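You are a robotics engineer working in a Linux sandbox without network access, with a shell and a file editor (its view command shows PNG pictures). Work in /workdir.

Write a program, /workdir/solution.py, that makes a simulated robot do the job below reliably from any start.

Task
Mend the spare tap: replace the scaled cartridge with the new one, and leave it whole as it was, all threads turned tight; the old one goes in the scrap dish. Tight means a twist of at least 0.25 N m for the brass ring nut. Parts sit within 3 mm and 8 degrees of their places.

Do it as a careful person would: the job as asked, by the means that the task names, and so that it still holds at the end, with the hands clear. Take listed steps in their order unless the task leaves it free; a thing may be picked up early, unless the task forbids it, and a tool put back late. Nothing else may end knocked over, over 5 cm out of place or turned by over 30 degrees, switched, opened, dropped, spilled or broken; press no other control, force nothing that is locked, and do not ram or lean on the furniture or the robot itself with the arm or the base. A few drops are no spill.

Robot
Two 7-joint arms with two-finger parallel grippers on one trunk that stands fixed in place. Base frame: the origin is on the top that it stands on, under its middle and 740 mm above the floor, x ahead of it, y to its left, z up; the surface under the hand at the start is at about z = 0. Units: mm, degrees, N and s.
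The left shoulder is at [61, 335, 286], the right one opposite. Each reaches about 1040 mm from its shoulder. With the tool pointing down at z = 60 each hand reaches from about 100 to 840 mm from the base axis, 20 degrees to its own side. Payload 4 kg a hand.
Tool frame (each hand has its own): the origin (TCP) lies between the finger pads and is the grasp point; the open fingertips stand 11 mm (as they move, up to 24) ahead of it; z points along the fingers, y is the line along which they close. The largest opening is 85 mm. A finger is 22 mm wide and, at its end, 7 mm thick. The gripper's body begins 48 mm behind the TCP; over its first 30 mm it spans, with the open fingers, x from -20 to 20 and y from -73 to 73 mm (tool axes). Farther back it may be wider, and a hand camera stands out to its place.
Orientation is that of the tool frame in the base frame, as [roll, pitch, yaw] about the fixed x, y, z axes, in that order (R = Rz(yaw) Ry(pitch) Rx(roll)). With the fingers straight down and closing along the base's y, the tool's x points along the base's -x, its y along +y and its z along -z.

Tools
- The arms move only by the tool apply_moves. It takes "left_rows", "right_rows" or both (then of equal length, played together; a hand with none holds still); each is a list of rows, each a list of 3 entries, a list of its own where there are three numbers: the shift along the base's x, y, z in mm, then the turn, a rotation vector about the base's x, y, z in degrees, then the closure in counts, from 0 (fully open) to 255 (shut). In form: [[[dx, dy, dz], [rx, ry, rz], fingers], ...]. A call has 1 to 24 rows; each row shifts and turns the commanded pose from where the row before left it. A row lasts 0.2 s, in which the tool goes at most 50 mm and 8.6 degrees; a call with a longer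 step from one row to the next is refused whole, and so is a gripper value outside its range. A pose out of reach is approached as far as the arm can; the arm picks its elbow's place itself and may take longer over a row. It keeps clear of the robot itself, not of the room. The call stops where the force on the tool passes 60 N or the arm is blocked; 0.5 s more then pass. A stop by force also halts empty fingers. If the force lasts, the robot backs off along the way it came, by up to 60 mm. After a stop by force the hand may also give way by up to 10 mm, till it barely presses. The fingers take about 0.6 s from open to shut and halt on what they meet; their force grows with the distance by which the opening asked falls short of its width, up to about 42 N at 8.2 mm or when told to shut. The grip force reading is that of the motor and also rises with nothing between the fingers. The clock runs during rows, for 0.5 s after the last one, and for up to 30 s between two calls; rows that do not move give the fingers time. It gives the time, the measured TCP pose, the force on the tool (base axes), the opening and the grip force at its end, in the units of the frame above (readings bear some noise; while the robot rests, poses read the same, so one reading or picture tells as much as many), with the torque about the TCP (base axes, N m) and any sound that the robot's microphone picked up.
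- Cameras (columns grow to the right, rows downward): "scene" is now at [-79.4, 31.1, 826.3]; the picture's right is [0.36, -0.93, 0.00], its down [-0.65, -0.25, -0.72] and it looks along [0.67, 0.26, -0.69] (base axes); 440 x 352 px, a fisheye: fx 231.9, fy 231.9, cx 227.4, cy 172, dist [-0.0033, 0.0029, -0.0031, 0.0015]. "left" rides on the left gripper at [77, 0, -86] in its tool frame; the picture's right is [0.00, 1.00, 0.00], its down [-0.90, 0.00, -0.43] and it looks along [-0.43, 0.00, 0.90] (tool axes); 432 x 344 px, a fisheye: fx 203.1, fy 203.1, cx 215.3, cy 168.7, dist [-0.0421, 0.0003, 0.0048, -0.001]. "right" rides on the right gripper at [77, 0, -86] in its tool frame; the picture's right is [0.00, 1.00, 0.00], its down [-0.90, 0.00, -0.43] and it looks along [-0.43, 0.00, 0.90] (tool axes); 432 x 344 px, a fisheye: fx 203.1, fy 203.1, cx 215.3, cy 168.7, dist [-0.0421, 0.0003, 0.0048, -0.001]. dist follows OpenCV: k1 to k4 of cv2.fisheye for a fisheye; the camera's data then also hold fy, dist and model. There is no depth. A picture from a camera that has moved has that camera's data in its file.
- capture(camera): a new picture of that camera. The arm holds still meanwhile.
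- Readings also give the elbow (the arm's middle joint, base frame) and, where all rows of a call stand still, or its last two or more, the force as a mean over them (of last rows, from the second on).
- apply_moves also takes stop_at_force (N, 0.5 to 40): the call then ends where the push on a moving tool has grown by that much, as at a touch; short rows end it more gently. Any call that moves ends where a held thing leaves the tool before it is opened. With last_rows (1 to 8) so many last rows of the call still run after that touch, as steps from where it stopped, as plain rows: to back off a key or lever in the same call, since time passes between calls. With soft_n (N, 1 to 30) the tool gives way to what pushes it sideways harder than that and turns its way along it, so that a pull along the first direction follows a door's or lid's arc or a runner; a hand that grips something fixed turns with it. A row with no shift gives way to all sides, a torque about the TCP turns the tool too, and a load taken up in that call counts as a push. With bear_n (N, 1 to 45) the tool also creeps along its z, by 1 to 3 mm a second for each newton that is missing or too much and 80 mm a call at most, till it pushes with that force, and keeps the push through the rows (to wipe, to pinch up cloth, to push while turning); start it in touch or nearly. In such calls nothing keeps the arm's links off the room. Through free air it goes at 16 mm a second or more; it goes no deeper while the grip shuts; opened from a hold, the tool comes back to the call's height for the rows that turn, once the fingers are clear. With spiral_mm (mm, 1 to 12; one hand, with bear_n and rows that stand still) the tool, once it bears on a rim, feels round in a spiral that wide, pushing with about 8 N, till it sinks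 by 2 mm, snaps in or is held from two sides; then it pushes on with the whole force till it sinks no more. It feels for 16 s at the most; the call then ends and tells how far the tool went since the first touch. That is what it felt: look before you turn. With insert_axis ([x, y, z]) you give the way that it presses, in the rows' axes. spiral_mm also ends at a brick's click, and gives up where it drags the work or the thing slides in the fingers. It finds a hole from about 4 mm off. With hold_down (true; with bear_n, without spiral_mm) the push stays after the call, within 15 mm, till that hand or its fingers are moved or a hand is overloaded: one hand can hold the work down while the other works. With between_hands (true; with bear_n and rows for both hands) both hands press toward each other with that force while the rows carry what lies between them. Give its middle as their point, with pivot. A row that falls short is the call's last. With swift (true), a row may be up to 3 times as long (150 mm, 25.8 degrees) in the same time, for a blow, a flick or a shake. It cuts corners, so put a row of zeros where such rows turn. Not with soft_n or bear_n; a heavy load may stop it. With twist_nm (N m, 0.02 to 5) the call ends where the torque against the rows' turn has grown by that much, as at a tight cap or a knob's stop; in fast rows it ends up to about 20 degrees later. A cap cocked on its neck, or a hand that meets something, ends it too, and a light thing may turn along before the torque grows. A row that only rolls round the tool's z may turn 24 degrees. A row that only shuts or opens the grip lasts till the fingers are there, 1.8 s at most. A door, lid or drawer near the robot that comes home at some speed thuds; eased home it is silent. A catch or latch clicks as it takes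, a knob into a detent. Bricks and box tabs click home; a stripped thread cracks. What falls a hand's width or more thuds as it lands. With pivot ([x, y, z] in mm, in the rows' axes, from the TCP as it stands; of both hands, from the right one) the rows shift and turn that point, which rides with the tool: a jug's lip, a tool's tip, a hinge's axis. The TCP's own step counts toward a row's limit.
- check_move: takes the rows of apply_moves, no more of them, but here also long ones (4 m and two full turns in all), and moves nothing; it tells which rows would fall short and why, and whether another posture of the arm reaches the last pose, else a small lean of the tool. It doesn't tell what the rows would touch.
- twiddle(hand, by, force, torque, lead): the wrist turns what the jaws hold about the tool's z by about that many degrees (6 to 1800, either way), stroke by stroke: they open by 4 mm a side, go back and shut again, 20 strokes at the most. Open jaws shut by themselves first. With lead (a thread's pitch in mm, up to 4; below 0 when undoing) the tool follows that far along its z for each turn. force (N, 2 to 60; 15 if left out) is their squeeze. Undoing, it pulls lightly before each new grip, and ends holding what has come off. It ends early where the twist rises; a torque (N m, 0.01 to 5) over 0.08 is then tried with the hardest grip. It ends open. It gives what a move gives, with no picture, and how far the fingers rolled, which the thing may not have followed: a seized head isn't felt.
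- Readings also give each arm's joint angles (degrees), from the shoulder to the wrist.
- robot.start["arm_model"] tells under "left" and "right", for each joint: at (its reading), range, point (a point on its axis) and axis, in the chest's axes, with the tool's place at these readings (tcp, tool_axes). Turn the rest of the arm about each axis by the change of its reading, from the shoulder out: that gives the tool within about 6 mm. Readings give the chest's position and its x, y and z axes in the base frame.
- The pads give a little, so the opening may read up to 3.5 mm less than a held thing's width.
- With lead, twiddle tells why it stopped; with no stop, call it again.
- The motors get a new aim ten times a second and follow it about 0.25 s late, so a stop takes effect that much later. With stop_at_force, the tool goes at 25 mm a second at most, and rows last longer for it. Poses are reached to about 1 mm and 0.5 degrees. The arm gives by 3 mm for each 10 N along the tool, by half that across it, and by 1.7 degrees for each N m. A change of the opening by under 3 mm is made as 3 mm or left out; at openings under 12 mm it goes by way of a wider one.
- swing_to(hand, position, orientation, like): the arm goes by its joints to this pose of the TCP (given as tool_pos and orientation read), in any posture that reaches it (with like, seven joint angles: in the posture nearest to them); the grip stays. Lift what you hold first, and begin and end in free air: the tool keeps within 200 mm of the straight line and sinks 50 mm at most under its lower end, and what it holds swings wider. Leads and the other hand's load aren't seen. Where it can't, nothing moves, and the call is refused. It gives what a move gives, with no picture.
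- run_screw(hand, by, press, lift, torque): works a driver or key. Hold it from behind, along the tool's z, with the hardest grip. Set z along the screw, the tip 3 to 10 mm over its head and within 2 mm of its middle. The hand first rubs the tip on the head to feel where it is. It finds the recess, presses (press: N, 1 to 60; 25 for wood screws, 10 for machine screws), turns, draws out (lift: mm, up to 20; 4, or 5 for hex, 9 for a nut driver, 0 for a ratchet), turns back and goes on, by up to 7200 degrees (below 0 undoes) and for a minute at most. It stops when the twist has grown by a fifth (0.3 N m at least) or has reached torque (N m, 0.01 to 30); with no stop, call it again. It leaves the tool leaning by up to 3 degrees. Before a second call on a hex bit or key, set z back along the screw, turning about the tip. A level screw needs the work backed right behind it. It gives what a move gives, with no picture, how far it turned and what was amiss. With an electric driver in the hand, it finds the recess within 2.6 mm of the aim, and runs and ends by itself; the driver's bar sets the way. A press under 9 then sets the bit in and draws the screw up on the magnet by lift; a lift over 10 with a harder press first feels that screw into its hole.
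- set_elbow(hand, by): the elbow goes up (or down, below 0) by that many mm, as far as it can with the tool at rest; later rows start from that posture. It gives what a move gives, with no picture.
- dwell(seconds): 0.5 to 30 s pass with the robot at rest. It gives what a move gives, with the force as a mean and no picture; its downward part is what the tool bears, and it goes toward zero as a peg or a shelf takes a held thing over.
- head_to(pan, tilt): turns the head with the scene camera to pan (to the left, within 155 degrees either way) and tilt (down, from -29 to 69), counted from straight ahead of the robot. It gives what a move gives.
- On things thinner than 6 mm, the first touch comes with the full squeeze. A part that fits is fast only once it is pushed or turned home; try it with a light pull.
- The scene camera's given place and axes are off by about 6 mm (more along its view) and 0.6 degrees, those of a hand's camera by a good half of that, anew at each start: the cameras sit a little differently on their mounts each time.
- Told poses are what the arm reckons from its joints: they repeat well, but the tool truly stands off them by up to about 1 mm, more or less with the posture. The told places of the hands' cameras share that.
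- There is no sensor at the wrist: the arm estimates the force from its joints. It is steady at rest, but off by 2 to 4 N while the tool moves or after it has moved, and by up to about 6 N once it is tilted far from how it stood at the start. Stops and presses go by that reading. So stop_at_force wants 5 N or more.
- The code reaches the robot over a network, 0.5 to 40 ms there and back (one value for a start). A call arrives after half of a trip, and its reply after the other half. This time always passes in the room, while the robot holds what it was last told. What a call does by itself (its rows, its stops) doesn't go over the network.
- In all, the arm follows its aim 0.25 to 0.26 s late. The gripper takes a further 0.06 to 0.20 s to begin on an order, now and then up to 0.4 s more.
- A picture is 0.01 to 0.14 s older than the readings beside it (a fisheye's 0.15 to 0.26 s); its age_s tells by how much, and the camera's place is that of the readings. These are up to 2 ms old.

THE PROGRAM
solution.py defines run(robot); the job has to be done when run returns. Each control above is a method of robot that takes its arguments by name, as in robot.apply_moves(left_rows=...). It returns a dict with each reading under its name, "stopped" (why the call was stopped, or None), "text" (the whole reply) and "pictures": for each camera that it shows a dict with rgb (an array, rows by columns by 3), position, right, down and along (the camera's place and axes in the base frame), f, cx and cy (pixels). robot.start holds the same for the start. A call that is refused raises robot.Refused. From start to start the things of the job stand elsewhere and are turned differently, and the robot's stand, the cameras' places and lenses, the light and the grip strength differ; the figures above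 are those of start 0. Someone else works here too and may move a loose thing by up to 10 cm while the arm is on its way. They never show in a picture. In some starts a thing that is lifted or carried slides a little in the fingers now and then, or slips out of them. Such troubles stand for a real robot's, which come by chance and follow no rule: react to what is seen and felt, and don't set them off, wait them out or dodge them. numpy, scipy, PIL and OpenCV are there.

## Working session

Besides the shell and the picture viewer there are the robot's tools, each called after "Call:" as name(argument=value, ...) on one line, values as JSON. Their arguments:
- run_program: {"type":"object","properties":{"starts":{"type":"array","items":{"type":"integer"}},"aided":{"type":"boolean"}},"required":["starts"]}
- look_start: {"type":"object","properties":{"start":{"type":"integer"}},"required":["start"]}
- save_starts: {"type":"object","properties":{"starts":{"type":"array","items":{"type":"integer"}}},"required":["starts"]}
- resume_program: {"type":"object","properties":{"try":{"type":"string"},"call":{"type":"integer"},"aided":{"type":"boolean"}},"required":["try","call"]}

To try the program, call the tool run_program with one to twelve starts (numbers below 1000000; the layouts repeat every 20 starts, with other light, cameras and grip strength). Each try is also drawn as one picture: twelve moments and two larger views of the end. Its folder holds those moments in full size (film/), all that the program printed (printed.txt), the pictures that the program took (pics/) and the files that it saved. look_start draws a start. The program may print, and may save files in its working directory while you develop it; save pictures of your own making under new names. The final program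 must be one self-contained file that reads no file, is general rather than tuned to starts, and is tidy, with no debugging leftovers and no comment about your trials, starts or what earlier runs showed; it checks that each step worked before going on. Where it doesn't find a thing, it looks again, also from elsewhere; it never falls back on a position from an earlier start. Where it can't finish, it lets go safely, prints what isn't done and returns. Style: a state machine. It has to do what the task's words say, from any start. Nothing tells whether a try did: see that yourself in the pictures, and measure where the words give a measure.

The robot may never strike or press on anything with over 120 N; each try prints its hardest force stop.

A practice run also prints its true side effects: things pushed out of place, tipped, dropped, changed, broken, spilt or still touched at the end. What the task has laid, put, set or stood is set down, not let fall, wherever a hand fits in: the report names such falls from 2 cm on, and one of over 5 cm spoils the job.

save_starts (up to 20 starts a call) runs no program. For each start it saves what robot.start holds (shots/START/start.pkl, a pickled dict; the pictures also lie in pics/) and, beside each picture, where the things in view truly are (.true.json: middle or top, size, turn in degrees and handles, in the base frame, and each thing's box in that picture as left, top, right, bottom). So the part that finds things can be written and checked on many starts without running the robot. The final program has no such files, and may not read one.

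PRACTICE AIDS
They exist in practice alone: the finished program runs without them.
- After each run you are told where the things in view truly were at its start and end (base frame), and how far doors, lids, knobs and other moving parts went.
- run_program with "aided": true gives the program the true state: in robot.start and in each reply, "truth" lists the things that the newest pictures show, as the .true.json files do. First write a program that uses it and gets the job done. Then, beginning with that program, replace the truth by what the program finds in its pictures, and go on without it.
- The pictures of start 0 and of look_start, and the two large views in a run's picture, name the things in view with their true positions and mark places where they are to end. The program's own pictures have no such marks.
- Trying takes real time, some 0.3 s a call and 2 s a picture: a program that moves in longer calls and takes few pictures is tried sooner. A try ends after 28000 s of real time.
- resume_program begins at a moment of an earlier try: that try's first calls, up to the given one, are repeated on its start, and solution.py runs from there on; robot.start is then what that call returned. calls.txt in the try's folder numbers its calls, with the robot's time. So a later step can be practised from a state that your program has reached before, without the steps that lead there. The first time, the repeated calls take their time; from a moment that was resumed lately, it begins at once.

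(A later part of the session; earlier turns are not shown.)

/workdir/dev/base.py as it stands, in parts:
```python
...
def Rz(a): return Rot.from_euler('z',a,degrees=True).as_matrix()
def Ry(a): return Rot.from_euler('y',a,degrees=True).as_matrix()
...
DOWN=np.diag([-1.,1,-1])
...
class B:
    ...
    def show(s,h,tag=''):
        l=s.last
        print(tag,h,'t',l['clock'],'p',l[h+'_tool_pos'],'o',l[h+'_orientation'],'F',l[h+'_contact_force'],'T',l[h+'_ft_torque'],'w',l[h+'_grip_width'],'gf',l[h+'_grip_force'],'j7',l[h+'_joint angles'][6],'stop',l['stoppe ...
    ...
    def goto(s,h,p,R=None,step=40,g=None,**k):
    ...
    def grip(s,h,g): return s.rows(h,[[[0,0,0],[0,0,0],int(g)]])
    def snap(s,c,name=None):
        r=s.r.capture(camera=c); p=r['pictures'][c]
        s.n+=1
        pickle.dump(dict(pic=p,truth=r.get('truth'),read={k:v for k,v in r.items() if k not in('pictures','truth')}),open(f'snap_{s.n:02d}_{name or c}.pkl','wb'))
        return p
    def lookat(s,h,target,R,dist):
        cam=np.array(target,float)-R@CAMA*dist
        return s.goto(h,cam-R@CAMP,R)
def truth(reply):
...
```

Call:
run_program(starts=[0], aided=true)

```text
start 0: the program ran to its end; ended at 34 s after 31 calls; force stops 0; side effects: none; picture: runs/002_start0/film.png
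truly, at the start (base frame, mm): spare mixer tap middle [243.0, 8.0, 52.0], turned -122.0 degrees; new cartridge middle [410.0, 258.0, 41.0], turned -110.0 degrees; chrome dome cover middle [262.0, 37.0, 111.0], turned -122.0 degrees; mixer handle middle [244.0, 8.0, 149.0], turned -122.0 degrees; scrap dish top [318.0, -264.0, 4.0], turned -115.0 degrees; cartridge board middle [355.0, 259.0, 4.0], turned -99.0 degrees; spare tap leaflet middle [612.0, 28.0, 133.0], turned -84.0 degrees
truly, at the end (base frame, mm): spare mixer tap middle [243.0, 8.0, 52.0], turned -122.0 degrees; new cartridge middle [410.0, 258.0, 41.0], turned -110.0 degrees; chrome dome cover middle [262.0, 37.0, 111.0], turned -122.0 degrees; mixer handle middle [244.0, 8.0, 149.0], turned -122.0 degrees; scrap dish top [318.0, -264.0, 4.0], turned -115.0 degrees; cartridge board middle [355.0, 259.0, 4.0], turned -99.0 degrees; mill crank middle [35.0, 175.0, 13.0], turned -178.0 degrees; coarse filter middle [35.0, -105.0, 30.0], turned -96.0 degrees; spare tap leaflet middle [612.0, 28.0, 133.0], turned -84.0 degrees; scrap dish middle [318.0, -264.0, 13.0], turned -115.0 degrees; yellow tea towel middle [346.0, -487.0, 20.0], its own corners [[348.0, -472.0, 1.0], [464.0, -550.0, 2.0], [369.0, -459.0, 2.0], [209.0, -499.0, 2.0]], 20% lying open
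w 85.1 gf 0.0 j7 98.1 stop None
 left t 13.7 p [514.2, 17.7, 175.3] o [-179.8, 25.1, -174.2] F [0.3, -0.6, 0.2] T [-0.16, 0.09, 0.04] w 85.1 gf 0.1 j7 98.1 stop None
 left t 15.0 p [499.8, 156.5, 174.2] o [-179.8, 25.2, -173.8] F [-0.6, 1.3, 1.1] T [-0.26, 0.03, 0.03] w 85.1 gf 0.1 j7 105.5 stop None
clock: 15.0
left_tool_pos: [499.8, 156.5, 174.2]
left_orientation: [-179.8, 25.2, -173.8]
left_contact_force: [-0.6, 1.3, 1.1]
left_ft_torque: [-0.26, 0.03, 0.03]
left_grip_width: 85.1
left_grip_force: 0.1
left_joint angles: [18.8, 21.0, -15.7, 115.8, 44.0, 30.9, 105.5]
left_elbow: [203.1, 286.9, 679.0]
right_tool_pos: [299.9, -379.9, 449.5]
right_orientation: [180.0, 0.0, 180.0]
right_contact_force: [-0.7, 1.1, -0.1]
right_ft_torque: [-0.15, -0.07, 0.15]
right_grip_width: 85.1
right_grip_force: 0.0
right_joint angles: [47.3, -15.0, 41.5, 89.3, 10.1, 101.8, 175.3]
right_elbow: [-6.1, -411.8, 693.0]
left joints allow a turn about the tool's z of: [80.0, -360.0]
chest position: [0.2, -0.1, 285.8]
chest axes: [[1.0, 0.0, 0.0], [0.0, 1.0, 0.0], [0.0, 0.0, 1.0]]
head pan, tilt: [21.1, 43.9]
dict_keys(['stopped', 'text', 'clock', 'left_tool_pos', 'left_orientation', 'left_contact_force', 'left_ft_torque', 'left_grip_width', 'left_grip_force', 'left_joint angles', 'left_elbow', 'right_tool_pos', 'right_orientation', 'right_contact_force', 'right_ft_torque', 'right_grip_width', 'right_grip_force', 'right_joint angles', 'right_elbow', "left joints allow a turn about the tool's z of", 'chest position', 'chest axes', 'head pan, tilt', 'truth', 'pictures'])
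 left t 19.8 p [441.5, 257.2, 130.6] o [179.9, -25.1, -180.0] F [-1.4, 0.3, 0.9] T [-0.2, -0.16, 0.03] w 85.1 gf 0.0 j7 162.2 stop None
 left t 21.9 p [413.8, 258.5, 117.4] o [-179.8, 0.1, 180.0] F [-0.7, -0.2, 2.0] T [0.09, -0.09, 0.21] w 85.1 gf 0.1 j7 155.2 stop None
 left t 25.8 p [384.6, 258.1, 113.7] o [-179.9, 24.9, 180.0] F [1.3, -0.5, 0.4] T [-0.08, 0.28, -0.1] w 85.1 gf 0.0 j7 63.8 stop None
 left t 29.4 p [293.4, 35.7, 219.7] o [179.8, -24.9, 179.9] F [-0.6, -0.1, 2.6] T [0.03, -0.13, -0.03] w 85.1 gf 0.2 j7 96.5 stop None
 left t 30.8 p [266.3, 37.4, 229.3] o [-179.6, 0.0, 180.0] F [1.0, 0.0, -0.9] T [-0.1, 0.29, 0.03] w 85.1 gf 0.0 j7 82.5 stop None
 left t 32.9 p [245.3, 66.9, 209.7] o [179.8, 20.1, 120.0] F [1.7, -1.8, -0.1] T [0.05, 0.23, 0.0] w 85.1 gf 0.1 j7 114.9 stop None
 left t 33.9 p [239.6, 76.7, 193.0] o [179.9, 29.7, 120.2] F [2.0, -0.5, 2.5] T [0.01, 0.3, 0.1] w 85.1 gf 0.0 j7 99.7 stop None
```

```bash
cd /workdir; ls runs/* runs/002_start0/*; head -c 1500 runs/002_start0/printed.txt; cat runs/002_start0/calls.txt | cut -c1-200 | head -20
cat > dev/mont.py <<'EOF'
import sys,glob,pickle,numpy as np,cv2
def load(f):
    if f.endswith('.pkl'):
        d=pickle.load(open(f,'rb')); return d['pic']['rgb'] if 'pic' in d else d['rgb']
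    return cv2.imread(f)[:,:,::-1]
def mont(fs,out,cols=3,sc=1.5,flip=False,crop=None):
    ims=[]
    for f in fs:
        im=load(f) if isinstance(f,str) else f
        if crop: im=im[crop[1]:crop[3],crop[0]:crop[2]]
        if flip: im=im[::-1,::-1]
        im=cv2.resize(np.ascontiguousarray(im),None,fx=sc,fy=sc,interpolation=cv2.INTER_CUBIC)
        if isinstance(f,str): cv2.putText(im,f.split('/')[-1][:28],(3,14),0,0.5,(255,255,0),1)
        ims.append(im)
    h=max(i.shape[0] for i in ims); w=max(i.shape[1] for i in ims)
    rows=(len(ims)+cols-1)//cols
    M=np.zeros((h*rows,w*cols,3),np.uint8)
    for i,im in enumerate(ims): M[(i//cols)*h:(i//cols)*h+im.shape[0],(i%cols)*w:(i%cols)*w+im.shape[1]]=im
    cv2.imwrite(out,M[:,:,::-1])
EOF
python3 -c "
import sys; sys.path.insert(0,'dev')
from mont import *
fs=sorted(glob.glob('runs/002_start0/**/snap*leaf.pkl',recursive=True)); print(fs)
mont(fs[:4],'pics/a.png',2,2,True)
mont(fs[4:],'pics/b.png',2,2,True)
fs=sorted(glob.glob('runs/002_start0/**/snap*.pkl',recursive=True))[7:]
mont(fs[:3],'pics/c.png',3,3.5,True,(136,80,296,250))
mont(fs[3:],'pics/d.png',2,2.5,True,(50,30,380,300))
"
```

```text
runs/002_start0/calls.txt
runs/002_start0/film.png
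runs/002_start0/printed.txt
runs/002_start0/snap_01_leaf.pkl
runs/002_start0/snap_02_leaf.pkl
runs/002_start0/snap_03_leaf.pkl
runs/002_start0/snap_04_leaf.pkl
runs/002_start0/snap_05_leaf.pkl
runs/002_start0/snap_06_leaf.pkl
runs/002_start0/snap_07_leaf.pkl
runs/002_start0/snap_08_cart.pkl
runs/002_start0/snap_09_cart.pkl
runs/002_start0/snap_10_cart.pkl
runs/002_start0/snap_11_tap.pkl
runs/002_start0/snap_12_tap.pkl
runs/002_start0/snap_13_tap.pkl
runs/002_start0/snap_14_tap.pkl
runs/002_start0/solution.py

runs/002_start0:
calls.txt
film
film.png
pics
printed.txt
snap_01_leaf.pkl
snap_02_leaf.pkl
snap_03_leaf.pkl
snap_04_leaf.pkl
snap_05_leaf.pkl
snap_06_leaf.pkl
snap_07_leaf.pkl
snap_08_cart.pkl
snap_09_cart.pkl
snap_10_cart.pkl
snap_11_tap.pkl
snap_12_tap.pkl
snap_13_tap.pkl
snap_14_tap.pkl
solution.py

runs/002_start0/film:
00_0s.png
01_7s.png
02_7s.png
03_12s.png
04_12s.png
05_20s.png
06_20s.png
07_26s.png
08_26s.png
09_31s.png
10_31s.png
11_34s.png

runs/002_start0/pics:
000_left.json
000_left.png
000_right.json
000_right.png
000_scene.json
000_scene.png
003_left.json
003_left.png
006_left.json
006_left.png
008_left.json
008_left.png
010_left.json
010_left.png
013_left.json
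013_left.png
015_left.json
015_left.png
017_left.json
017_left.png
021_left.json
021_left.png
023_left.json
023_left.png
026_left.json
026_left.png
029_left.json
029_left.png
031_left.json
031_left.png
034_left.json
034_left.png
036_left.json
036_left.png
[{'name': 'spare mixer tap', 'centre': [243.0, 8.0, 52.0], 'size': [190.0, 140.0, 104.0], 'yaw': -122.0, 'tilt': 0, 'foot_top_z': [0.0, 104.0]}, {'name': 'new cartridge', 'centre': [410.0, 258.0, 41.0], 'size': [35.0, 35.0, 66.0], 'yaw': -110.0, 'tilt': 0, 'foot_top_z': [8.0, 74.0]}, {'name': 'chrome dome cover', 'centre': [262.0, 37.0, 111.0], 'size': [52.0, 52.0, 38.0], 'yaw': -122.0, 'tilt': 0, 'foot_top_z': [92.0, 130.0]}, {'name': 'mixer handle', 'centre': [244.0, 8.0, 149.0], 'size': [117.0, 48.0, 36.0], 'yaw': -122.0, 'tilt': 0, 'foot_top_z': [131.0, 167.0]}, {'name': 'scrap dish', 'top': [318.0, -264.0, 4.0], 'size': [124.0, 104.0], 'yaw': -115.0}, {'name': 'cartridge board', 'centre': [355.0, 259.0, 4.0], 'size': [120.0, 120.0, 8.0], 'yaw': -99.0, 'tilt': 0, 'foot_top_z': [0.0, 8.0]}, {'name': 'spare tap leaflet', 'centre': [612.0, 28.0, 133.0], 'size': [420.0, 193.0, 265.0], 'yaw': -84.0, 'tilt': 0, 'foot_top_z': [0.0, 265.0]}]
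 left t 4.8 p [457.3, 12.3, 277.9] o [179.8, 25.0, -174.3] F [-0.8, 0.2, 0.8] T [-0.03, -0.13, 0.04] w 85.1 gf 0.1 j7 102.5 stop None
 left t 7.0 p [552.0, 161.0, 258.5] o [-179.9, 25.1, -173.7] F [0.6, -0.5, -0.4] T [-0.07, 0.07, 0.07] w 85.1 gf 0.0 j7 125.3 stop None
 left t 9.1 p [567.4, 24.6, 258.1] o [180.0, 25.0, -174.2] F [0.6, 1.1, 0.2] T [-0.23, 0.06, 0.1] w 85.1 gf 0.1 j7 113.3 stop None
 left t 10.5 p [580.2, -106.0, 258.9] o [179.9, 24.9, -174.1] F [0.3, 1.2, -0.7] T [-0.41, 0.1, -0.18] w 85.1 gf 0.0 j7 111.1 stop None
 left t 12.1 2.3 s apply_moves
2 4.8 s apply_moves
3 4.8 s capture
4 7.0 s apply_moves
5 7.1 s capture
6 9.1 s apply_moves
7 9.2 s capture
8 10.5 s apply_moves
9 10.5 s capture
10 12.4 s apply_moves
11 12.4 s capture
12 13.7 s apply_moves
13 13.7 s capture
14 15.0 s apply_moves
15 15.1 s capture
16 17.0 s apply_moves
17 19.8 s apply_moves
18 19.9 s capture
19 21.9 s apply_moves
20 21.9 s capture
['runs/002_start0/snap_01_leaf.pkl', 'runs/002_start0/snap_02_leaf.pkl', 'runs/002_start0/snap_03_leaf.pkl', 'runs/002_start0/snap_04_leaf.pkl', 'runs/002_start0/snap_05_leaf.pkl', 'runs/002_start0/snap_06_leaf.pkl', 'runs/002_start0/snap_07_leaf.pkl']
```

View /workdir/pics/a.png

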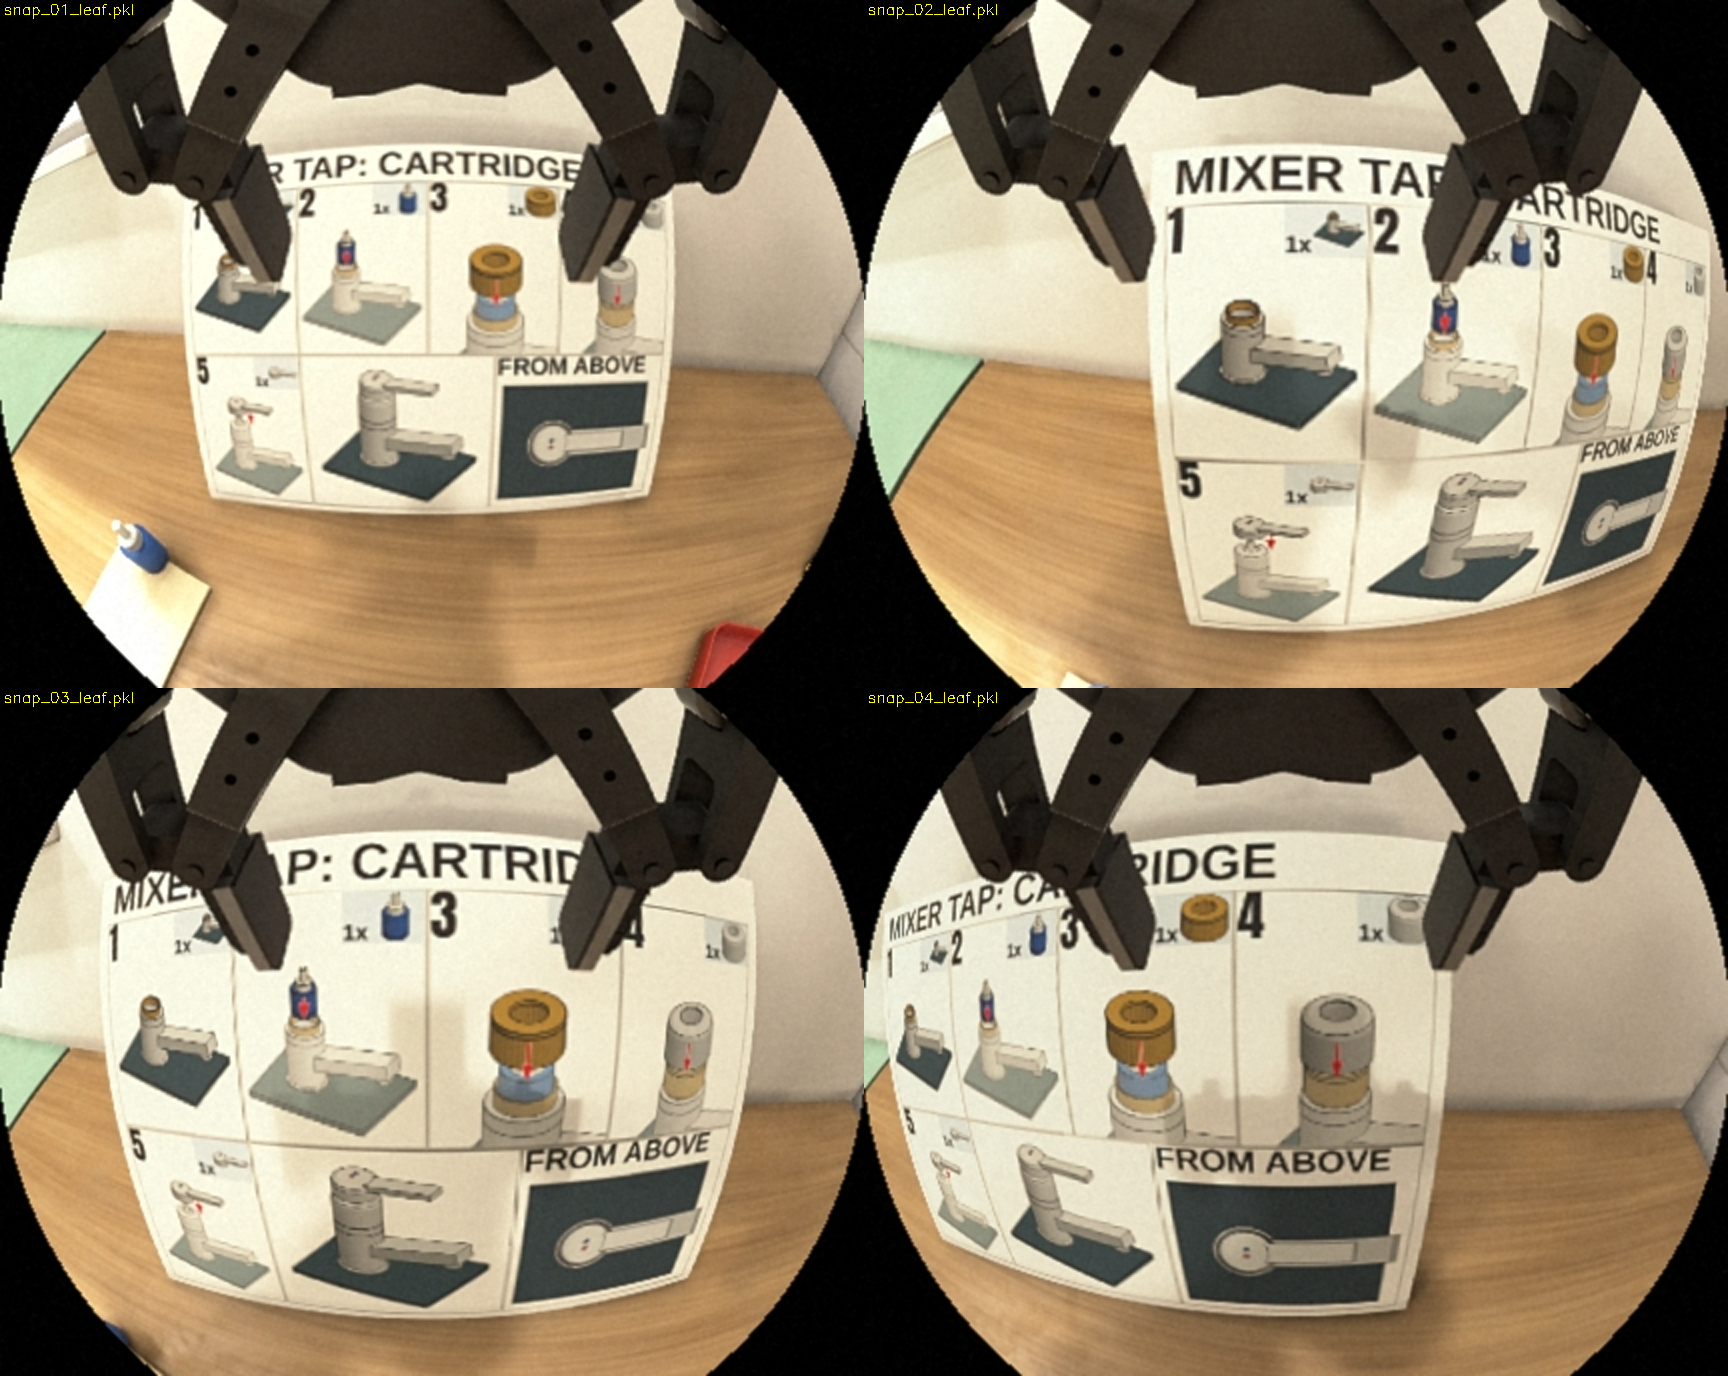

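View /workdir/pics/b.png

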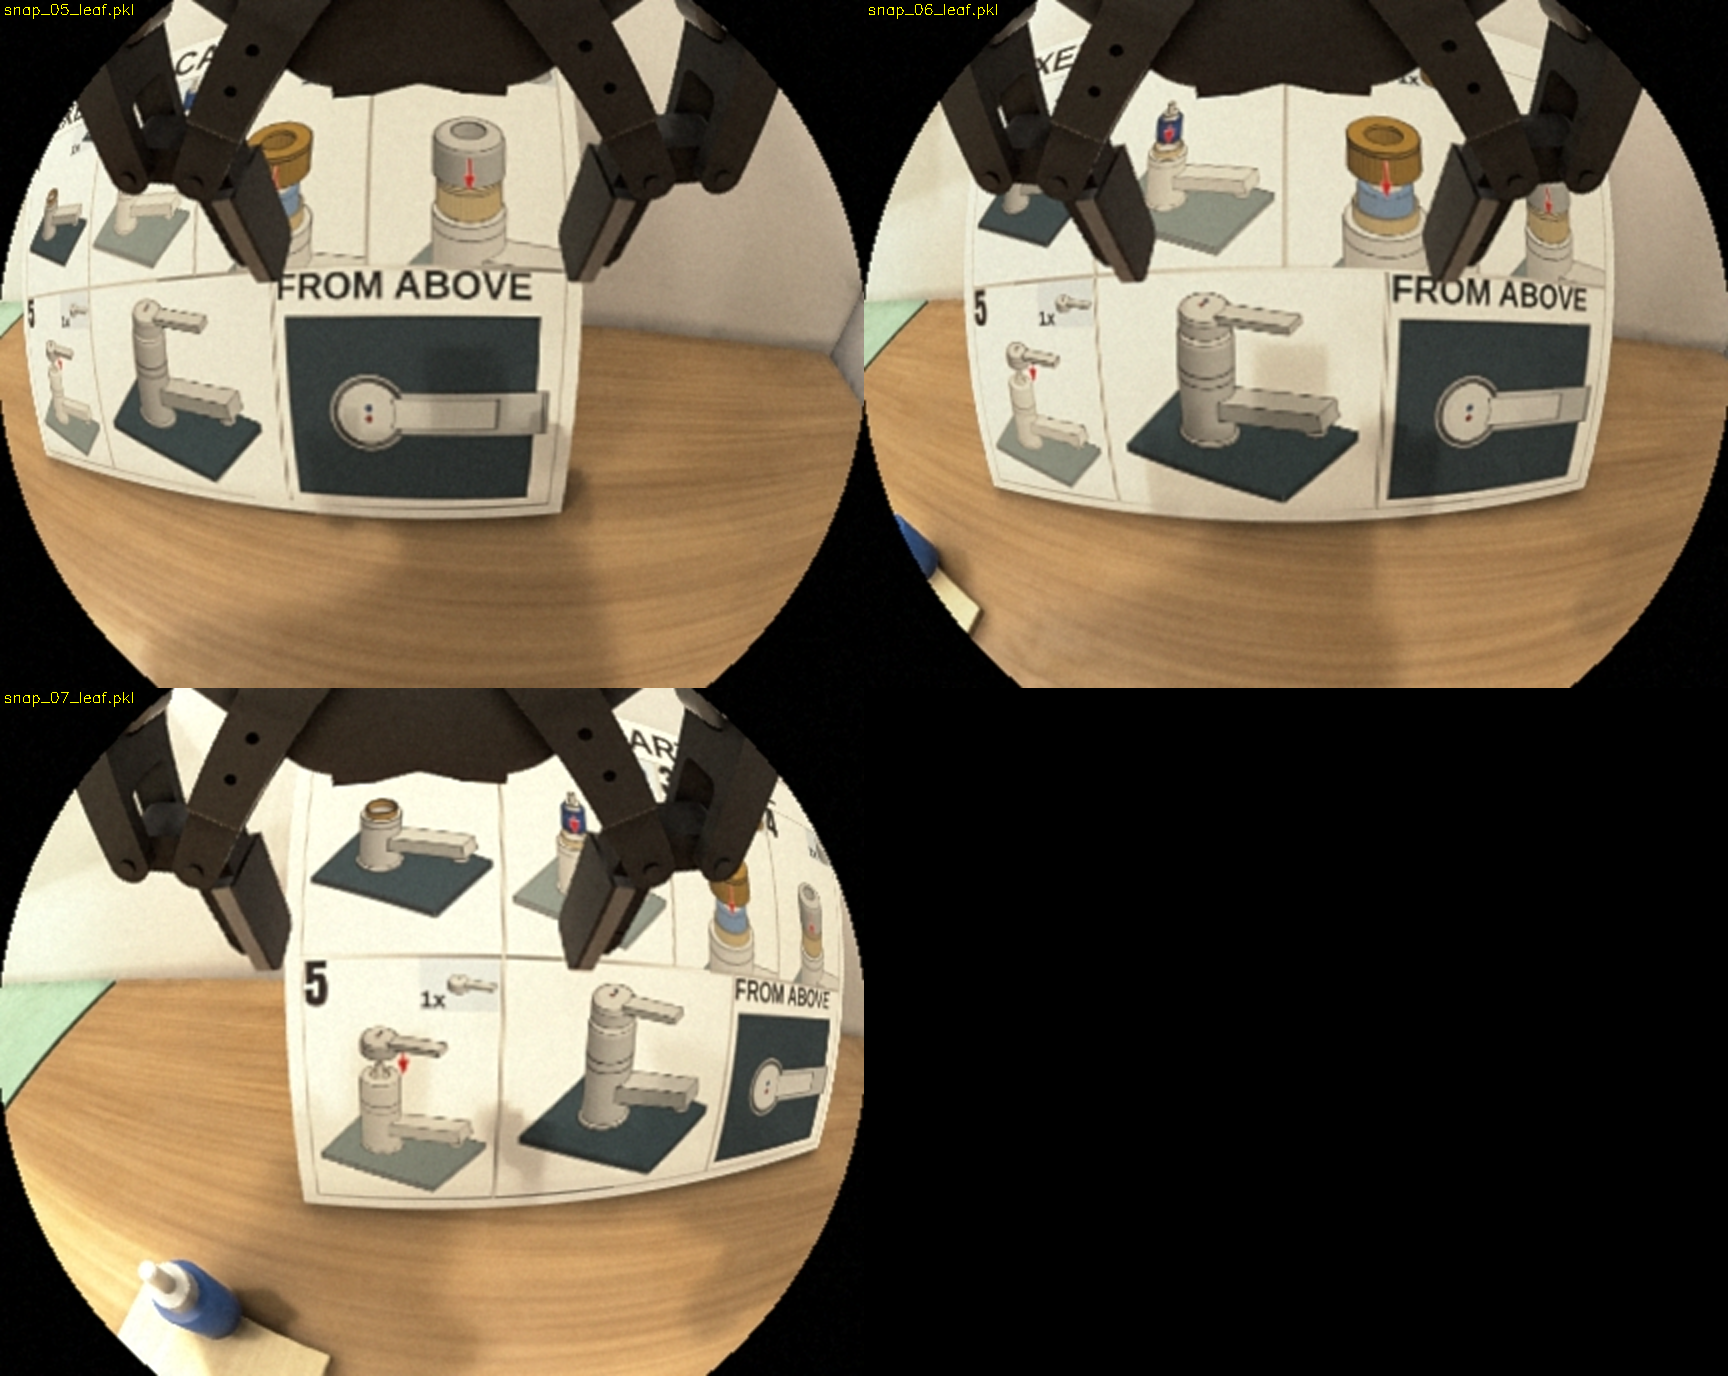

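View /workdir/pics/c.png

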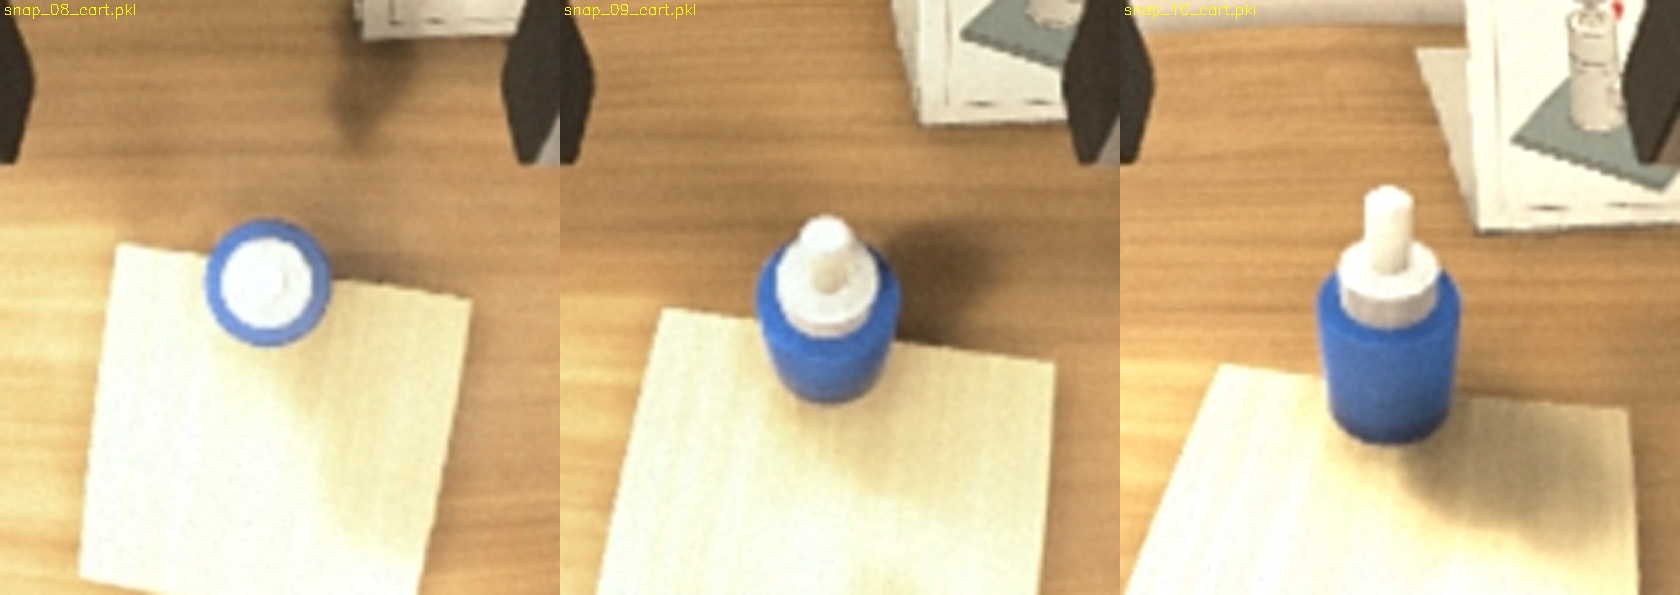

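View /workdir/pics/d.png

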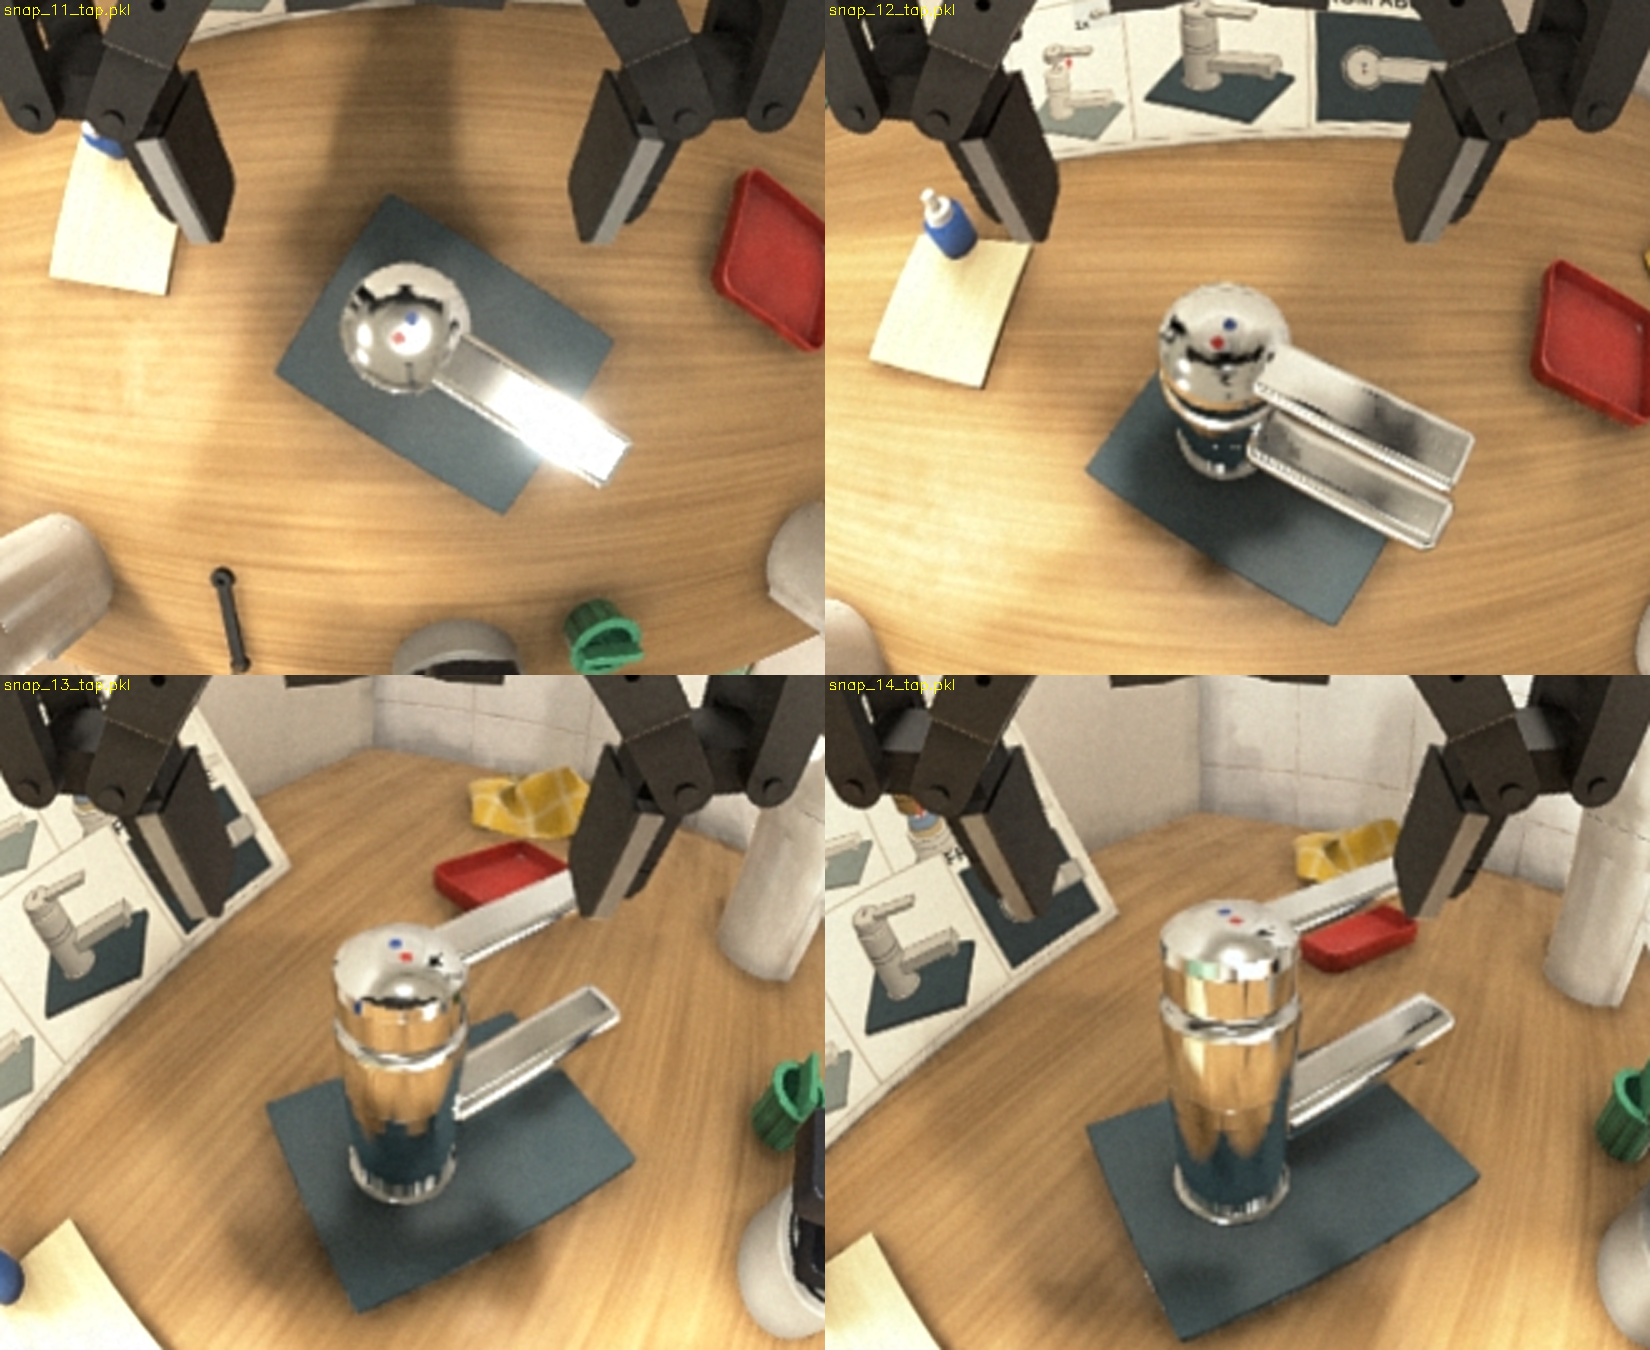

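```bash
cd /workdir; cat > dev/e2.py <<'EOF'
def run(robot):
    b=B(robot)
    T=truth(robot.start)
    C=np.array(T['chrome dome cover']['centre']); yaw=T['spare mixer tap']['yaw']
    C[2]=0
    b.goto('right',[300,-380,450])
    R=Rz(yaw+180)@DOWN
    b.goto('left',C+[0,0,230],R); b.show('left'); b.snap('left','pre')
    b.goto('left',C+[0,0,156],R,step=20); b.show('left')
    b.grip('left',255); b.show('left'); b.snap('left','grip')
    for i in range(12):
        b.rows('left',[[[0,0,1],[0,0,0],255]]*3); b.show('left','pull'); print(b.last['text'].split('\n')[0:1],[l for l in b.last['text'].split('\n') if 'sound' in l.lower() or 'hear' in l.lower()])
    b.snap('left','pulled')
    b.goto('left',C+[0,0,260],R,step=20); b.show('left')
    b.snap('left','up')
    b.lookat('right',C+[0,0,190],Rz(60)@Ry(-50)@DOWN,260); b.show('right'); b.snap('right','side')
    b.goto('left',[330,420,260],R)
    b.lookat('right',C+[0,0,130],Rz(60)@Ry(-30)@DOWN,160); b.show('right'); p=b.snap('right','side')
    b.lookat('right',C+[0,0,140],Rz(0)@Ry(25)@DOWN,160); b.show('right'); p=b.snap('right','top')
    print(b.r.capture(camera='right')['truth'])
EOF
cat dev/base.py dev/e2.py > solution.py
```

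```text
(no output)
```

Call:
run_program(starts=[0], aided=true)

```text
start 0: the program ran to its end; ended at 33 s after 29 calls; force stops 0; side effects: tap handle is still touched; picture: runs/003_start0/film.png
truly, at the start (base frame, mm): spare mixer tap middle [243.0, 8.0, 52.0], turned -122.0 degrees; new cartridge middle [410.0, 258.0, 41.0], turned -110.0 degrees; chrome dome cover middle [262.0, 37.0, 111.0], turned -122.0 degrees; mixer handle middle [244.0, 8.0, 149.0], turned -122.0 degrees; scrap dish top [318.0, -264.0, 4.0], turned -115.0 degrees; cartridge board middle [355.0, 259.0, 4.0], turned -99.0 degrees; spare tap leaflet middle [612.0, 28.0, 133.0], turned -84.0 degrees
truly, at the end (base frame, mm): spare mixer tap middle [243.0, 8.0, 52.0], turned -122.0 degrees; new cartridge middle [410.0, 258.0, 41.0], turned -110.0 degrees; brass ring nut middle [262.0, 37.0, 109.0], turned -122.0 degrees; chrome dome cover middle [262.0, 37.0, 111.0], turned -122.0 degrees; mixer handle middle [312.0, 391.0, 253.0], turned -122.0 degrees; scaled cartridge middle [262.0, 37.0, 113.0], turned -122.0 degrees; scrap dish top [318.0, -264.0, 4.0], turned -115.0 degrees; cartridge board middle [355.0, 259.0, 4.0], turned -99.0 degrees; spare tap leaflet middle [612.0, 28.0, 133.0], turned -84.0 degrees; coarse filter middle [35.0, -105.0, 30.0], turned -96.0 degrees; mill crank middle [35.0, 175.0, 13.0], turned -178.0 degrees; scrap dish middle [318.0, -264.0, 13.0], turned -115.0 degrees
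262.7, 37.0, 189.6] o [180.0, 0.2, -122.3] F [-0.5, -0.1, -1.7] T [-0.07, 0.0, -0.06] w 48.1 gf 39.7 j7 56.8 stop None
['clock: 19.9'] []
pull left t 21.0 p [262.6, 37.3, 192.6] o [180.0, 0.2, -122.3] F [-0.3, -0.1, -1.4] T [-0.24, 0.0, -0.03] w 48.1 gf 40.0 j7 57.0 stop None
['clock: 21.0'] []
 left t 22.3 p [261.8, 36.8, 259.8] o [179.9, -0.3, -121.8] F [0.9, -0.1, -1.9] T [-0.09, 0.11, -0.08] w 48.1 gf 39.6 j7 60.5 stop None
 right t 24.6 p [212.7, -135.6, 294.6] o [174.7, 41.2, -134.1] F [0.7, -1.2, 0.6] T [0.25, -0.03, 0.2] w 85.1 gf 0.0 j7 146.0 stop None
 right t 30.7 p [250.6, 18.0, 183.4] o [179.8, 29.9, -120.0] F [-1.0, -0.6, 1.0] T [-0.01, 0.08, -0.06] w 85.1 gf 0.0 j7 170.8 stop None
 right t 33.3 p [293.9, 36.6, 190.9] o [-179.8, -24.7, -179.8] F [0.1, 0.0, 1.3] T [-0.12, -0.08, 0.02] w 85.1 gf 0.0 j7 139.7 stop None
[{'name': 'spare mixer tap', 'centre': [243.0, 8.0, 52.0], 'size': [190.0, 140.0, 104.0], 'yaw': -122.0, 'tilt': 0, 'foot_top_z': [0.0, 104.0]}, {'name': 'new cartridge', 'centre': [410.0, 258.0, 41.0], 'size': [35.0, 35.0, 66.0], 'yaw': -110.0, 'tilt': 0, 'foot_top_z': [8.0, 74.0]}, {'name': 'brass ring nut', 'centre': [262.0, 37.0, 109.0], 'size': [47.0, 47.0, 26.0], 'yaw': -122.0, 'tilt': 0, 'foot_top_z': [96.0, 122.0]}, {'name': 'chrome dome cover', 'centre': [262.0, 37.0, 111.0], 'size': [52.0, 52.0, 38.0], 'yaw': -122.0, 'tilt': 0, 'foot_top_z': [92.0, 130.0]}, {'name': 'mixer handle', 'centre': [312.0, 391.0, 253.0], 'size': [117.0, 48.0, 36.0], 'yaw': -122.0, 'tilt': 0, 'foot_top_z': [235.0, 271.0]}, {'name': 'scaled cartridge', 'centre': [262.0, 37.0, 113.0], 'size': [35.0, 35.0, 66.0], 'yaw': -122.0, 'tilt': 0, 'foot_top_z': [80.0, 146.0]}, {'name': 'scrap dish', 'top': [318.0, -264.0, 4.0], 'size': [124.0, 104.0], 'yaw': -115.0}, {'name':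 'cartridge board', 'centre': [355.0, 259.0, 4.0], 'size': [120.0, 120.0, 8.0], 'yaw': -99.0, 'tilt': 0, 'foot_top_z': [0.0, 8.0]}, {'name': 'spare tap leaflet', 'centre': [612.0, 28.0, 133.0], 'size': [420.0, 193.0, 265.0], 'yaw': -84.0, 'tilt': 0, 'foot_top_z': [0.0, 265.0]}, {'name': 'coarse filter', 'centre': [35.0, -105.0, 30.0], 'size': [55.0, 55.0, 60.0], 'yaw': -96.0, 'tilt': 0, 'foot_top_z': [0.0, 60.0]}, {'name': 'mill crank', 'centre': [35.0, 175.0, 13.0], 'size': [102.0, 18.0, 26.0], 'yaw': -178.0, 'tilt': 0, 'foot_top_z': [0.0, 26.0]}, {'name': 'scrap dish', 'centre': [318.0, -264.0, 13.0], 'size': [130.0, 110.0, 25.0], 'yaw': -115.0, 'tilt': 0, 'foot_top_z': [0.0, 25.0]}]
```

```bash
cd /workdir; grep -v '^\[' runs/003_start0/printed.txt | head -20; cat runs/003_start0/calls.txt | tr '\n' ';'
cat > dev/v.py <<'EOF'
import sys; sys.path.insert(0,'/workdir/dev')
from mont import *
import argparse
a=argparse.ArgumentParser(); a.add_argument('f',nargs='+'); a.add_argument('-o',default='pics/a.png'); a.add_argument('-c',type=int,default=3); a.add_argument('-s',type=float,default=1.3); a.add_argument('-n',action='store_true'); a.add_argument('-r',type=int,nargs=4)
x=a.parse_args(); mont(x.f,x.o,x.c,x.s,not x.n,x.r)
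EOF
python3 dev/v.py runs/003_start0/snap_0[2-7]*.pkl -s 2 -r 76 40 356 320
```

```text
 left t 4.4 p [261.4, 36.4, 229.4] o [-180.0, -0.1, -121.8] F [-0.2, 0.2, 1.1] T [-0.21, 0.03, -0.07] w 85.1 gf 0.1 j7 59.0 stop None
 left t 5.7 p [262.9, 37.0, 155.5] o [-179.9, 0.2, -122.4] F [0.6, 0.0, 1.2] T [-0.16, 0.12, 0.04] w 85.1 gf 0.0 j7 54.6 stop None
 left t 7.6 p [262.2, 37.7, 156.2] o [180.0, 0.2, -122.3] F [-0.4, 1.8, 1.6] T [0.04, 0.21, 0.06] w 48.1 gf 39.7 j7 54.7 stop None
pull left t 8.7 p [262.2, 37.7, 156.2] o [180.0, 0.2, -122.3] F [0.1, 1.8, -7.8] T [0.04, 0.18, 0.06] w 48.1 gf 40.0 j7 54.6 stop None
pull left t 9.8 p [262.3, 37.4, 161.8] o [180.0, 0.2, -122.3] F [0.2, 1.2, -2.1] T [-0.1, 0.09, 0.11] w 48.1 gf 39.3 j7 55.0 stop None
pull left t 10.9 p [262.4, 37.4, 165.3] o [180.0, 0.2, -122.3] F [0.9, 0.4, -2.3] T [-0.1, 0.17, -0.04] w 48.1 gf 39.3 j7 55.2 stop None
pull left t 12.0 p [262.3, 37.3, 167.5] o [180.0, 0.2, -122.3] F [0.8, 0.5, -1.4] T [-0.13, 0.12, -0.13] w 48.1 gf 39.7 j7 55.4 stop None
pull left t 13.2 p [262.4, 37.2, 170.8] o [180.0, 0.2, -122.3] F [0.8, -0.1, -2.0] T [-0.2, 0.23, 0.07] w 48.1 gf 39.9 j7 55.6 stop None
pull left t 14.3 p [262.5, 37.0, 174.1] o [180.0, 0.2, -122.3] F [0.8, 0.1, -1.5] T [-0.2, 0.11, 0.06] w 48.1 gf 39.3 j7 55.8 stop None
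pull left t 15.4 p [262.5, 37.0, 177.0] o [180.0, 0.2, -122.3] F [-0.3, 0.2, -1.5] T [-0.11, 0.03, 0.07] w 48.1 gf 39.6 j7 56.0 stop None
pull left t 16.5 p [262.9, 36.9, 180.1] o [180.0, 0.2, -122.3] F [-0.8, 0.6, -1.0] T [-0.16, -0.04, 0.0] w 48.1 gf 39.5 j7 56.2 stop None
pull left t 17.6 p [262.6, 36.8, 183.5] o [180.0, 0.2, -122.3] F [-0.3, 0.2, -1.8] T [-0.18, -0.04, 0.14] w 48.1 gf 39.9 j7 56.5 stop None
pull left t 18.7 p [262.8, 36.8, 186.2] o [180.0, 0.2, -122.3] F [0.4, 0.3, -1.4] T [-0.16, 0.1, -0.07] w 48.1 gf 39.6 j7 56.6 stop None
pull left t 19.9 p [262.7, 37.0, 189.6] o [180.0, 0.2, -122.3] F [-0.5, -0.1, -1.7] T [-0.07, 0.0, -0.06] w 48.1 gf 39.7 j7 56.8 stop None
pull left t 21.0 p [262.6, 37.3, 192.6] o [180.0, 0.2, -122.3] F [-0.3, -0.1, -1.4] T [-0.24, 0.0, -0.03] w 48.1 gf 40.0 j7 57.0 stop None
 left t 22.3 p [261.8, 36.8, 259.8] o [179.9, -0.3, -121.8] F [0.9, -0.1, -1.9] T [-0.09, 0.11, -0.08] w 48.1 gf 39.6 j7 60.5 stop None
 right t 24.6 p [212.7, -135.6, 294.6] o [174.7, 41.2, -134.1] F [0.7, -1.2, 0.6] T [0.25, -0.03, 0.2] w 85.1 gf 0.0 j7 146.0 stop None
 right t 30.7 p [250.6, 18.0, 183.4] o [179.8, 29.9, -120.0] F [-1.0, -0.6, 1.0] T [-0.01, 0.08, -0.06] w 85.1 gf 0.0 j7 170.8 stop None
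 right t 33.3 p [293.9, 36.6, 190.9] o [-179.8, -24.7, -179.8] F [0.1, 0.0, 1.3] T [-0.12, -0.08, 0.02] w 85.1 gf 0.0 j7 139.7 stop None
1 2.3 s apply_moves;2 4.4 s apply_moves;3 4.4 s capture;4 5.7 s apply_moves;5 7.6 s apply_moves;6 7.6 s capture;7 8.7 s apply_moves;8 9.8 s apply_moves;9 10.9 s apply_moves;10 12.0 s apply_moves;11 13.2 s apply_moves;12 14.3 s apply_moves;13 15.4 s apply_moves;14 16.5 s apply_moves;15 17.6 s apply_moves;16 18.7 s apply_moves;17 19.9 s apply_moves;18 21.0 s apply_moves;19 21.0 s capture;20 22.3 s apply_moves;21 22.3 s capture;22 24.6 s apply_moves;23 24.7 s capture;24 27.2 s apply_moves;25 30.7 s apply_moves;26 30.8 s capture;27 33.3 s apply_moves;28 33.3 s capture;29 33.3 s capture;
```

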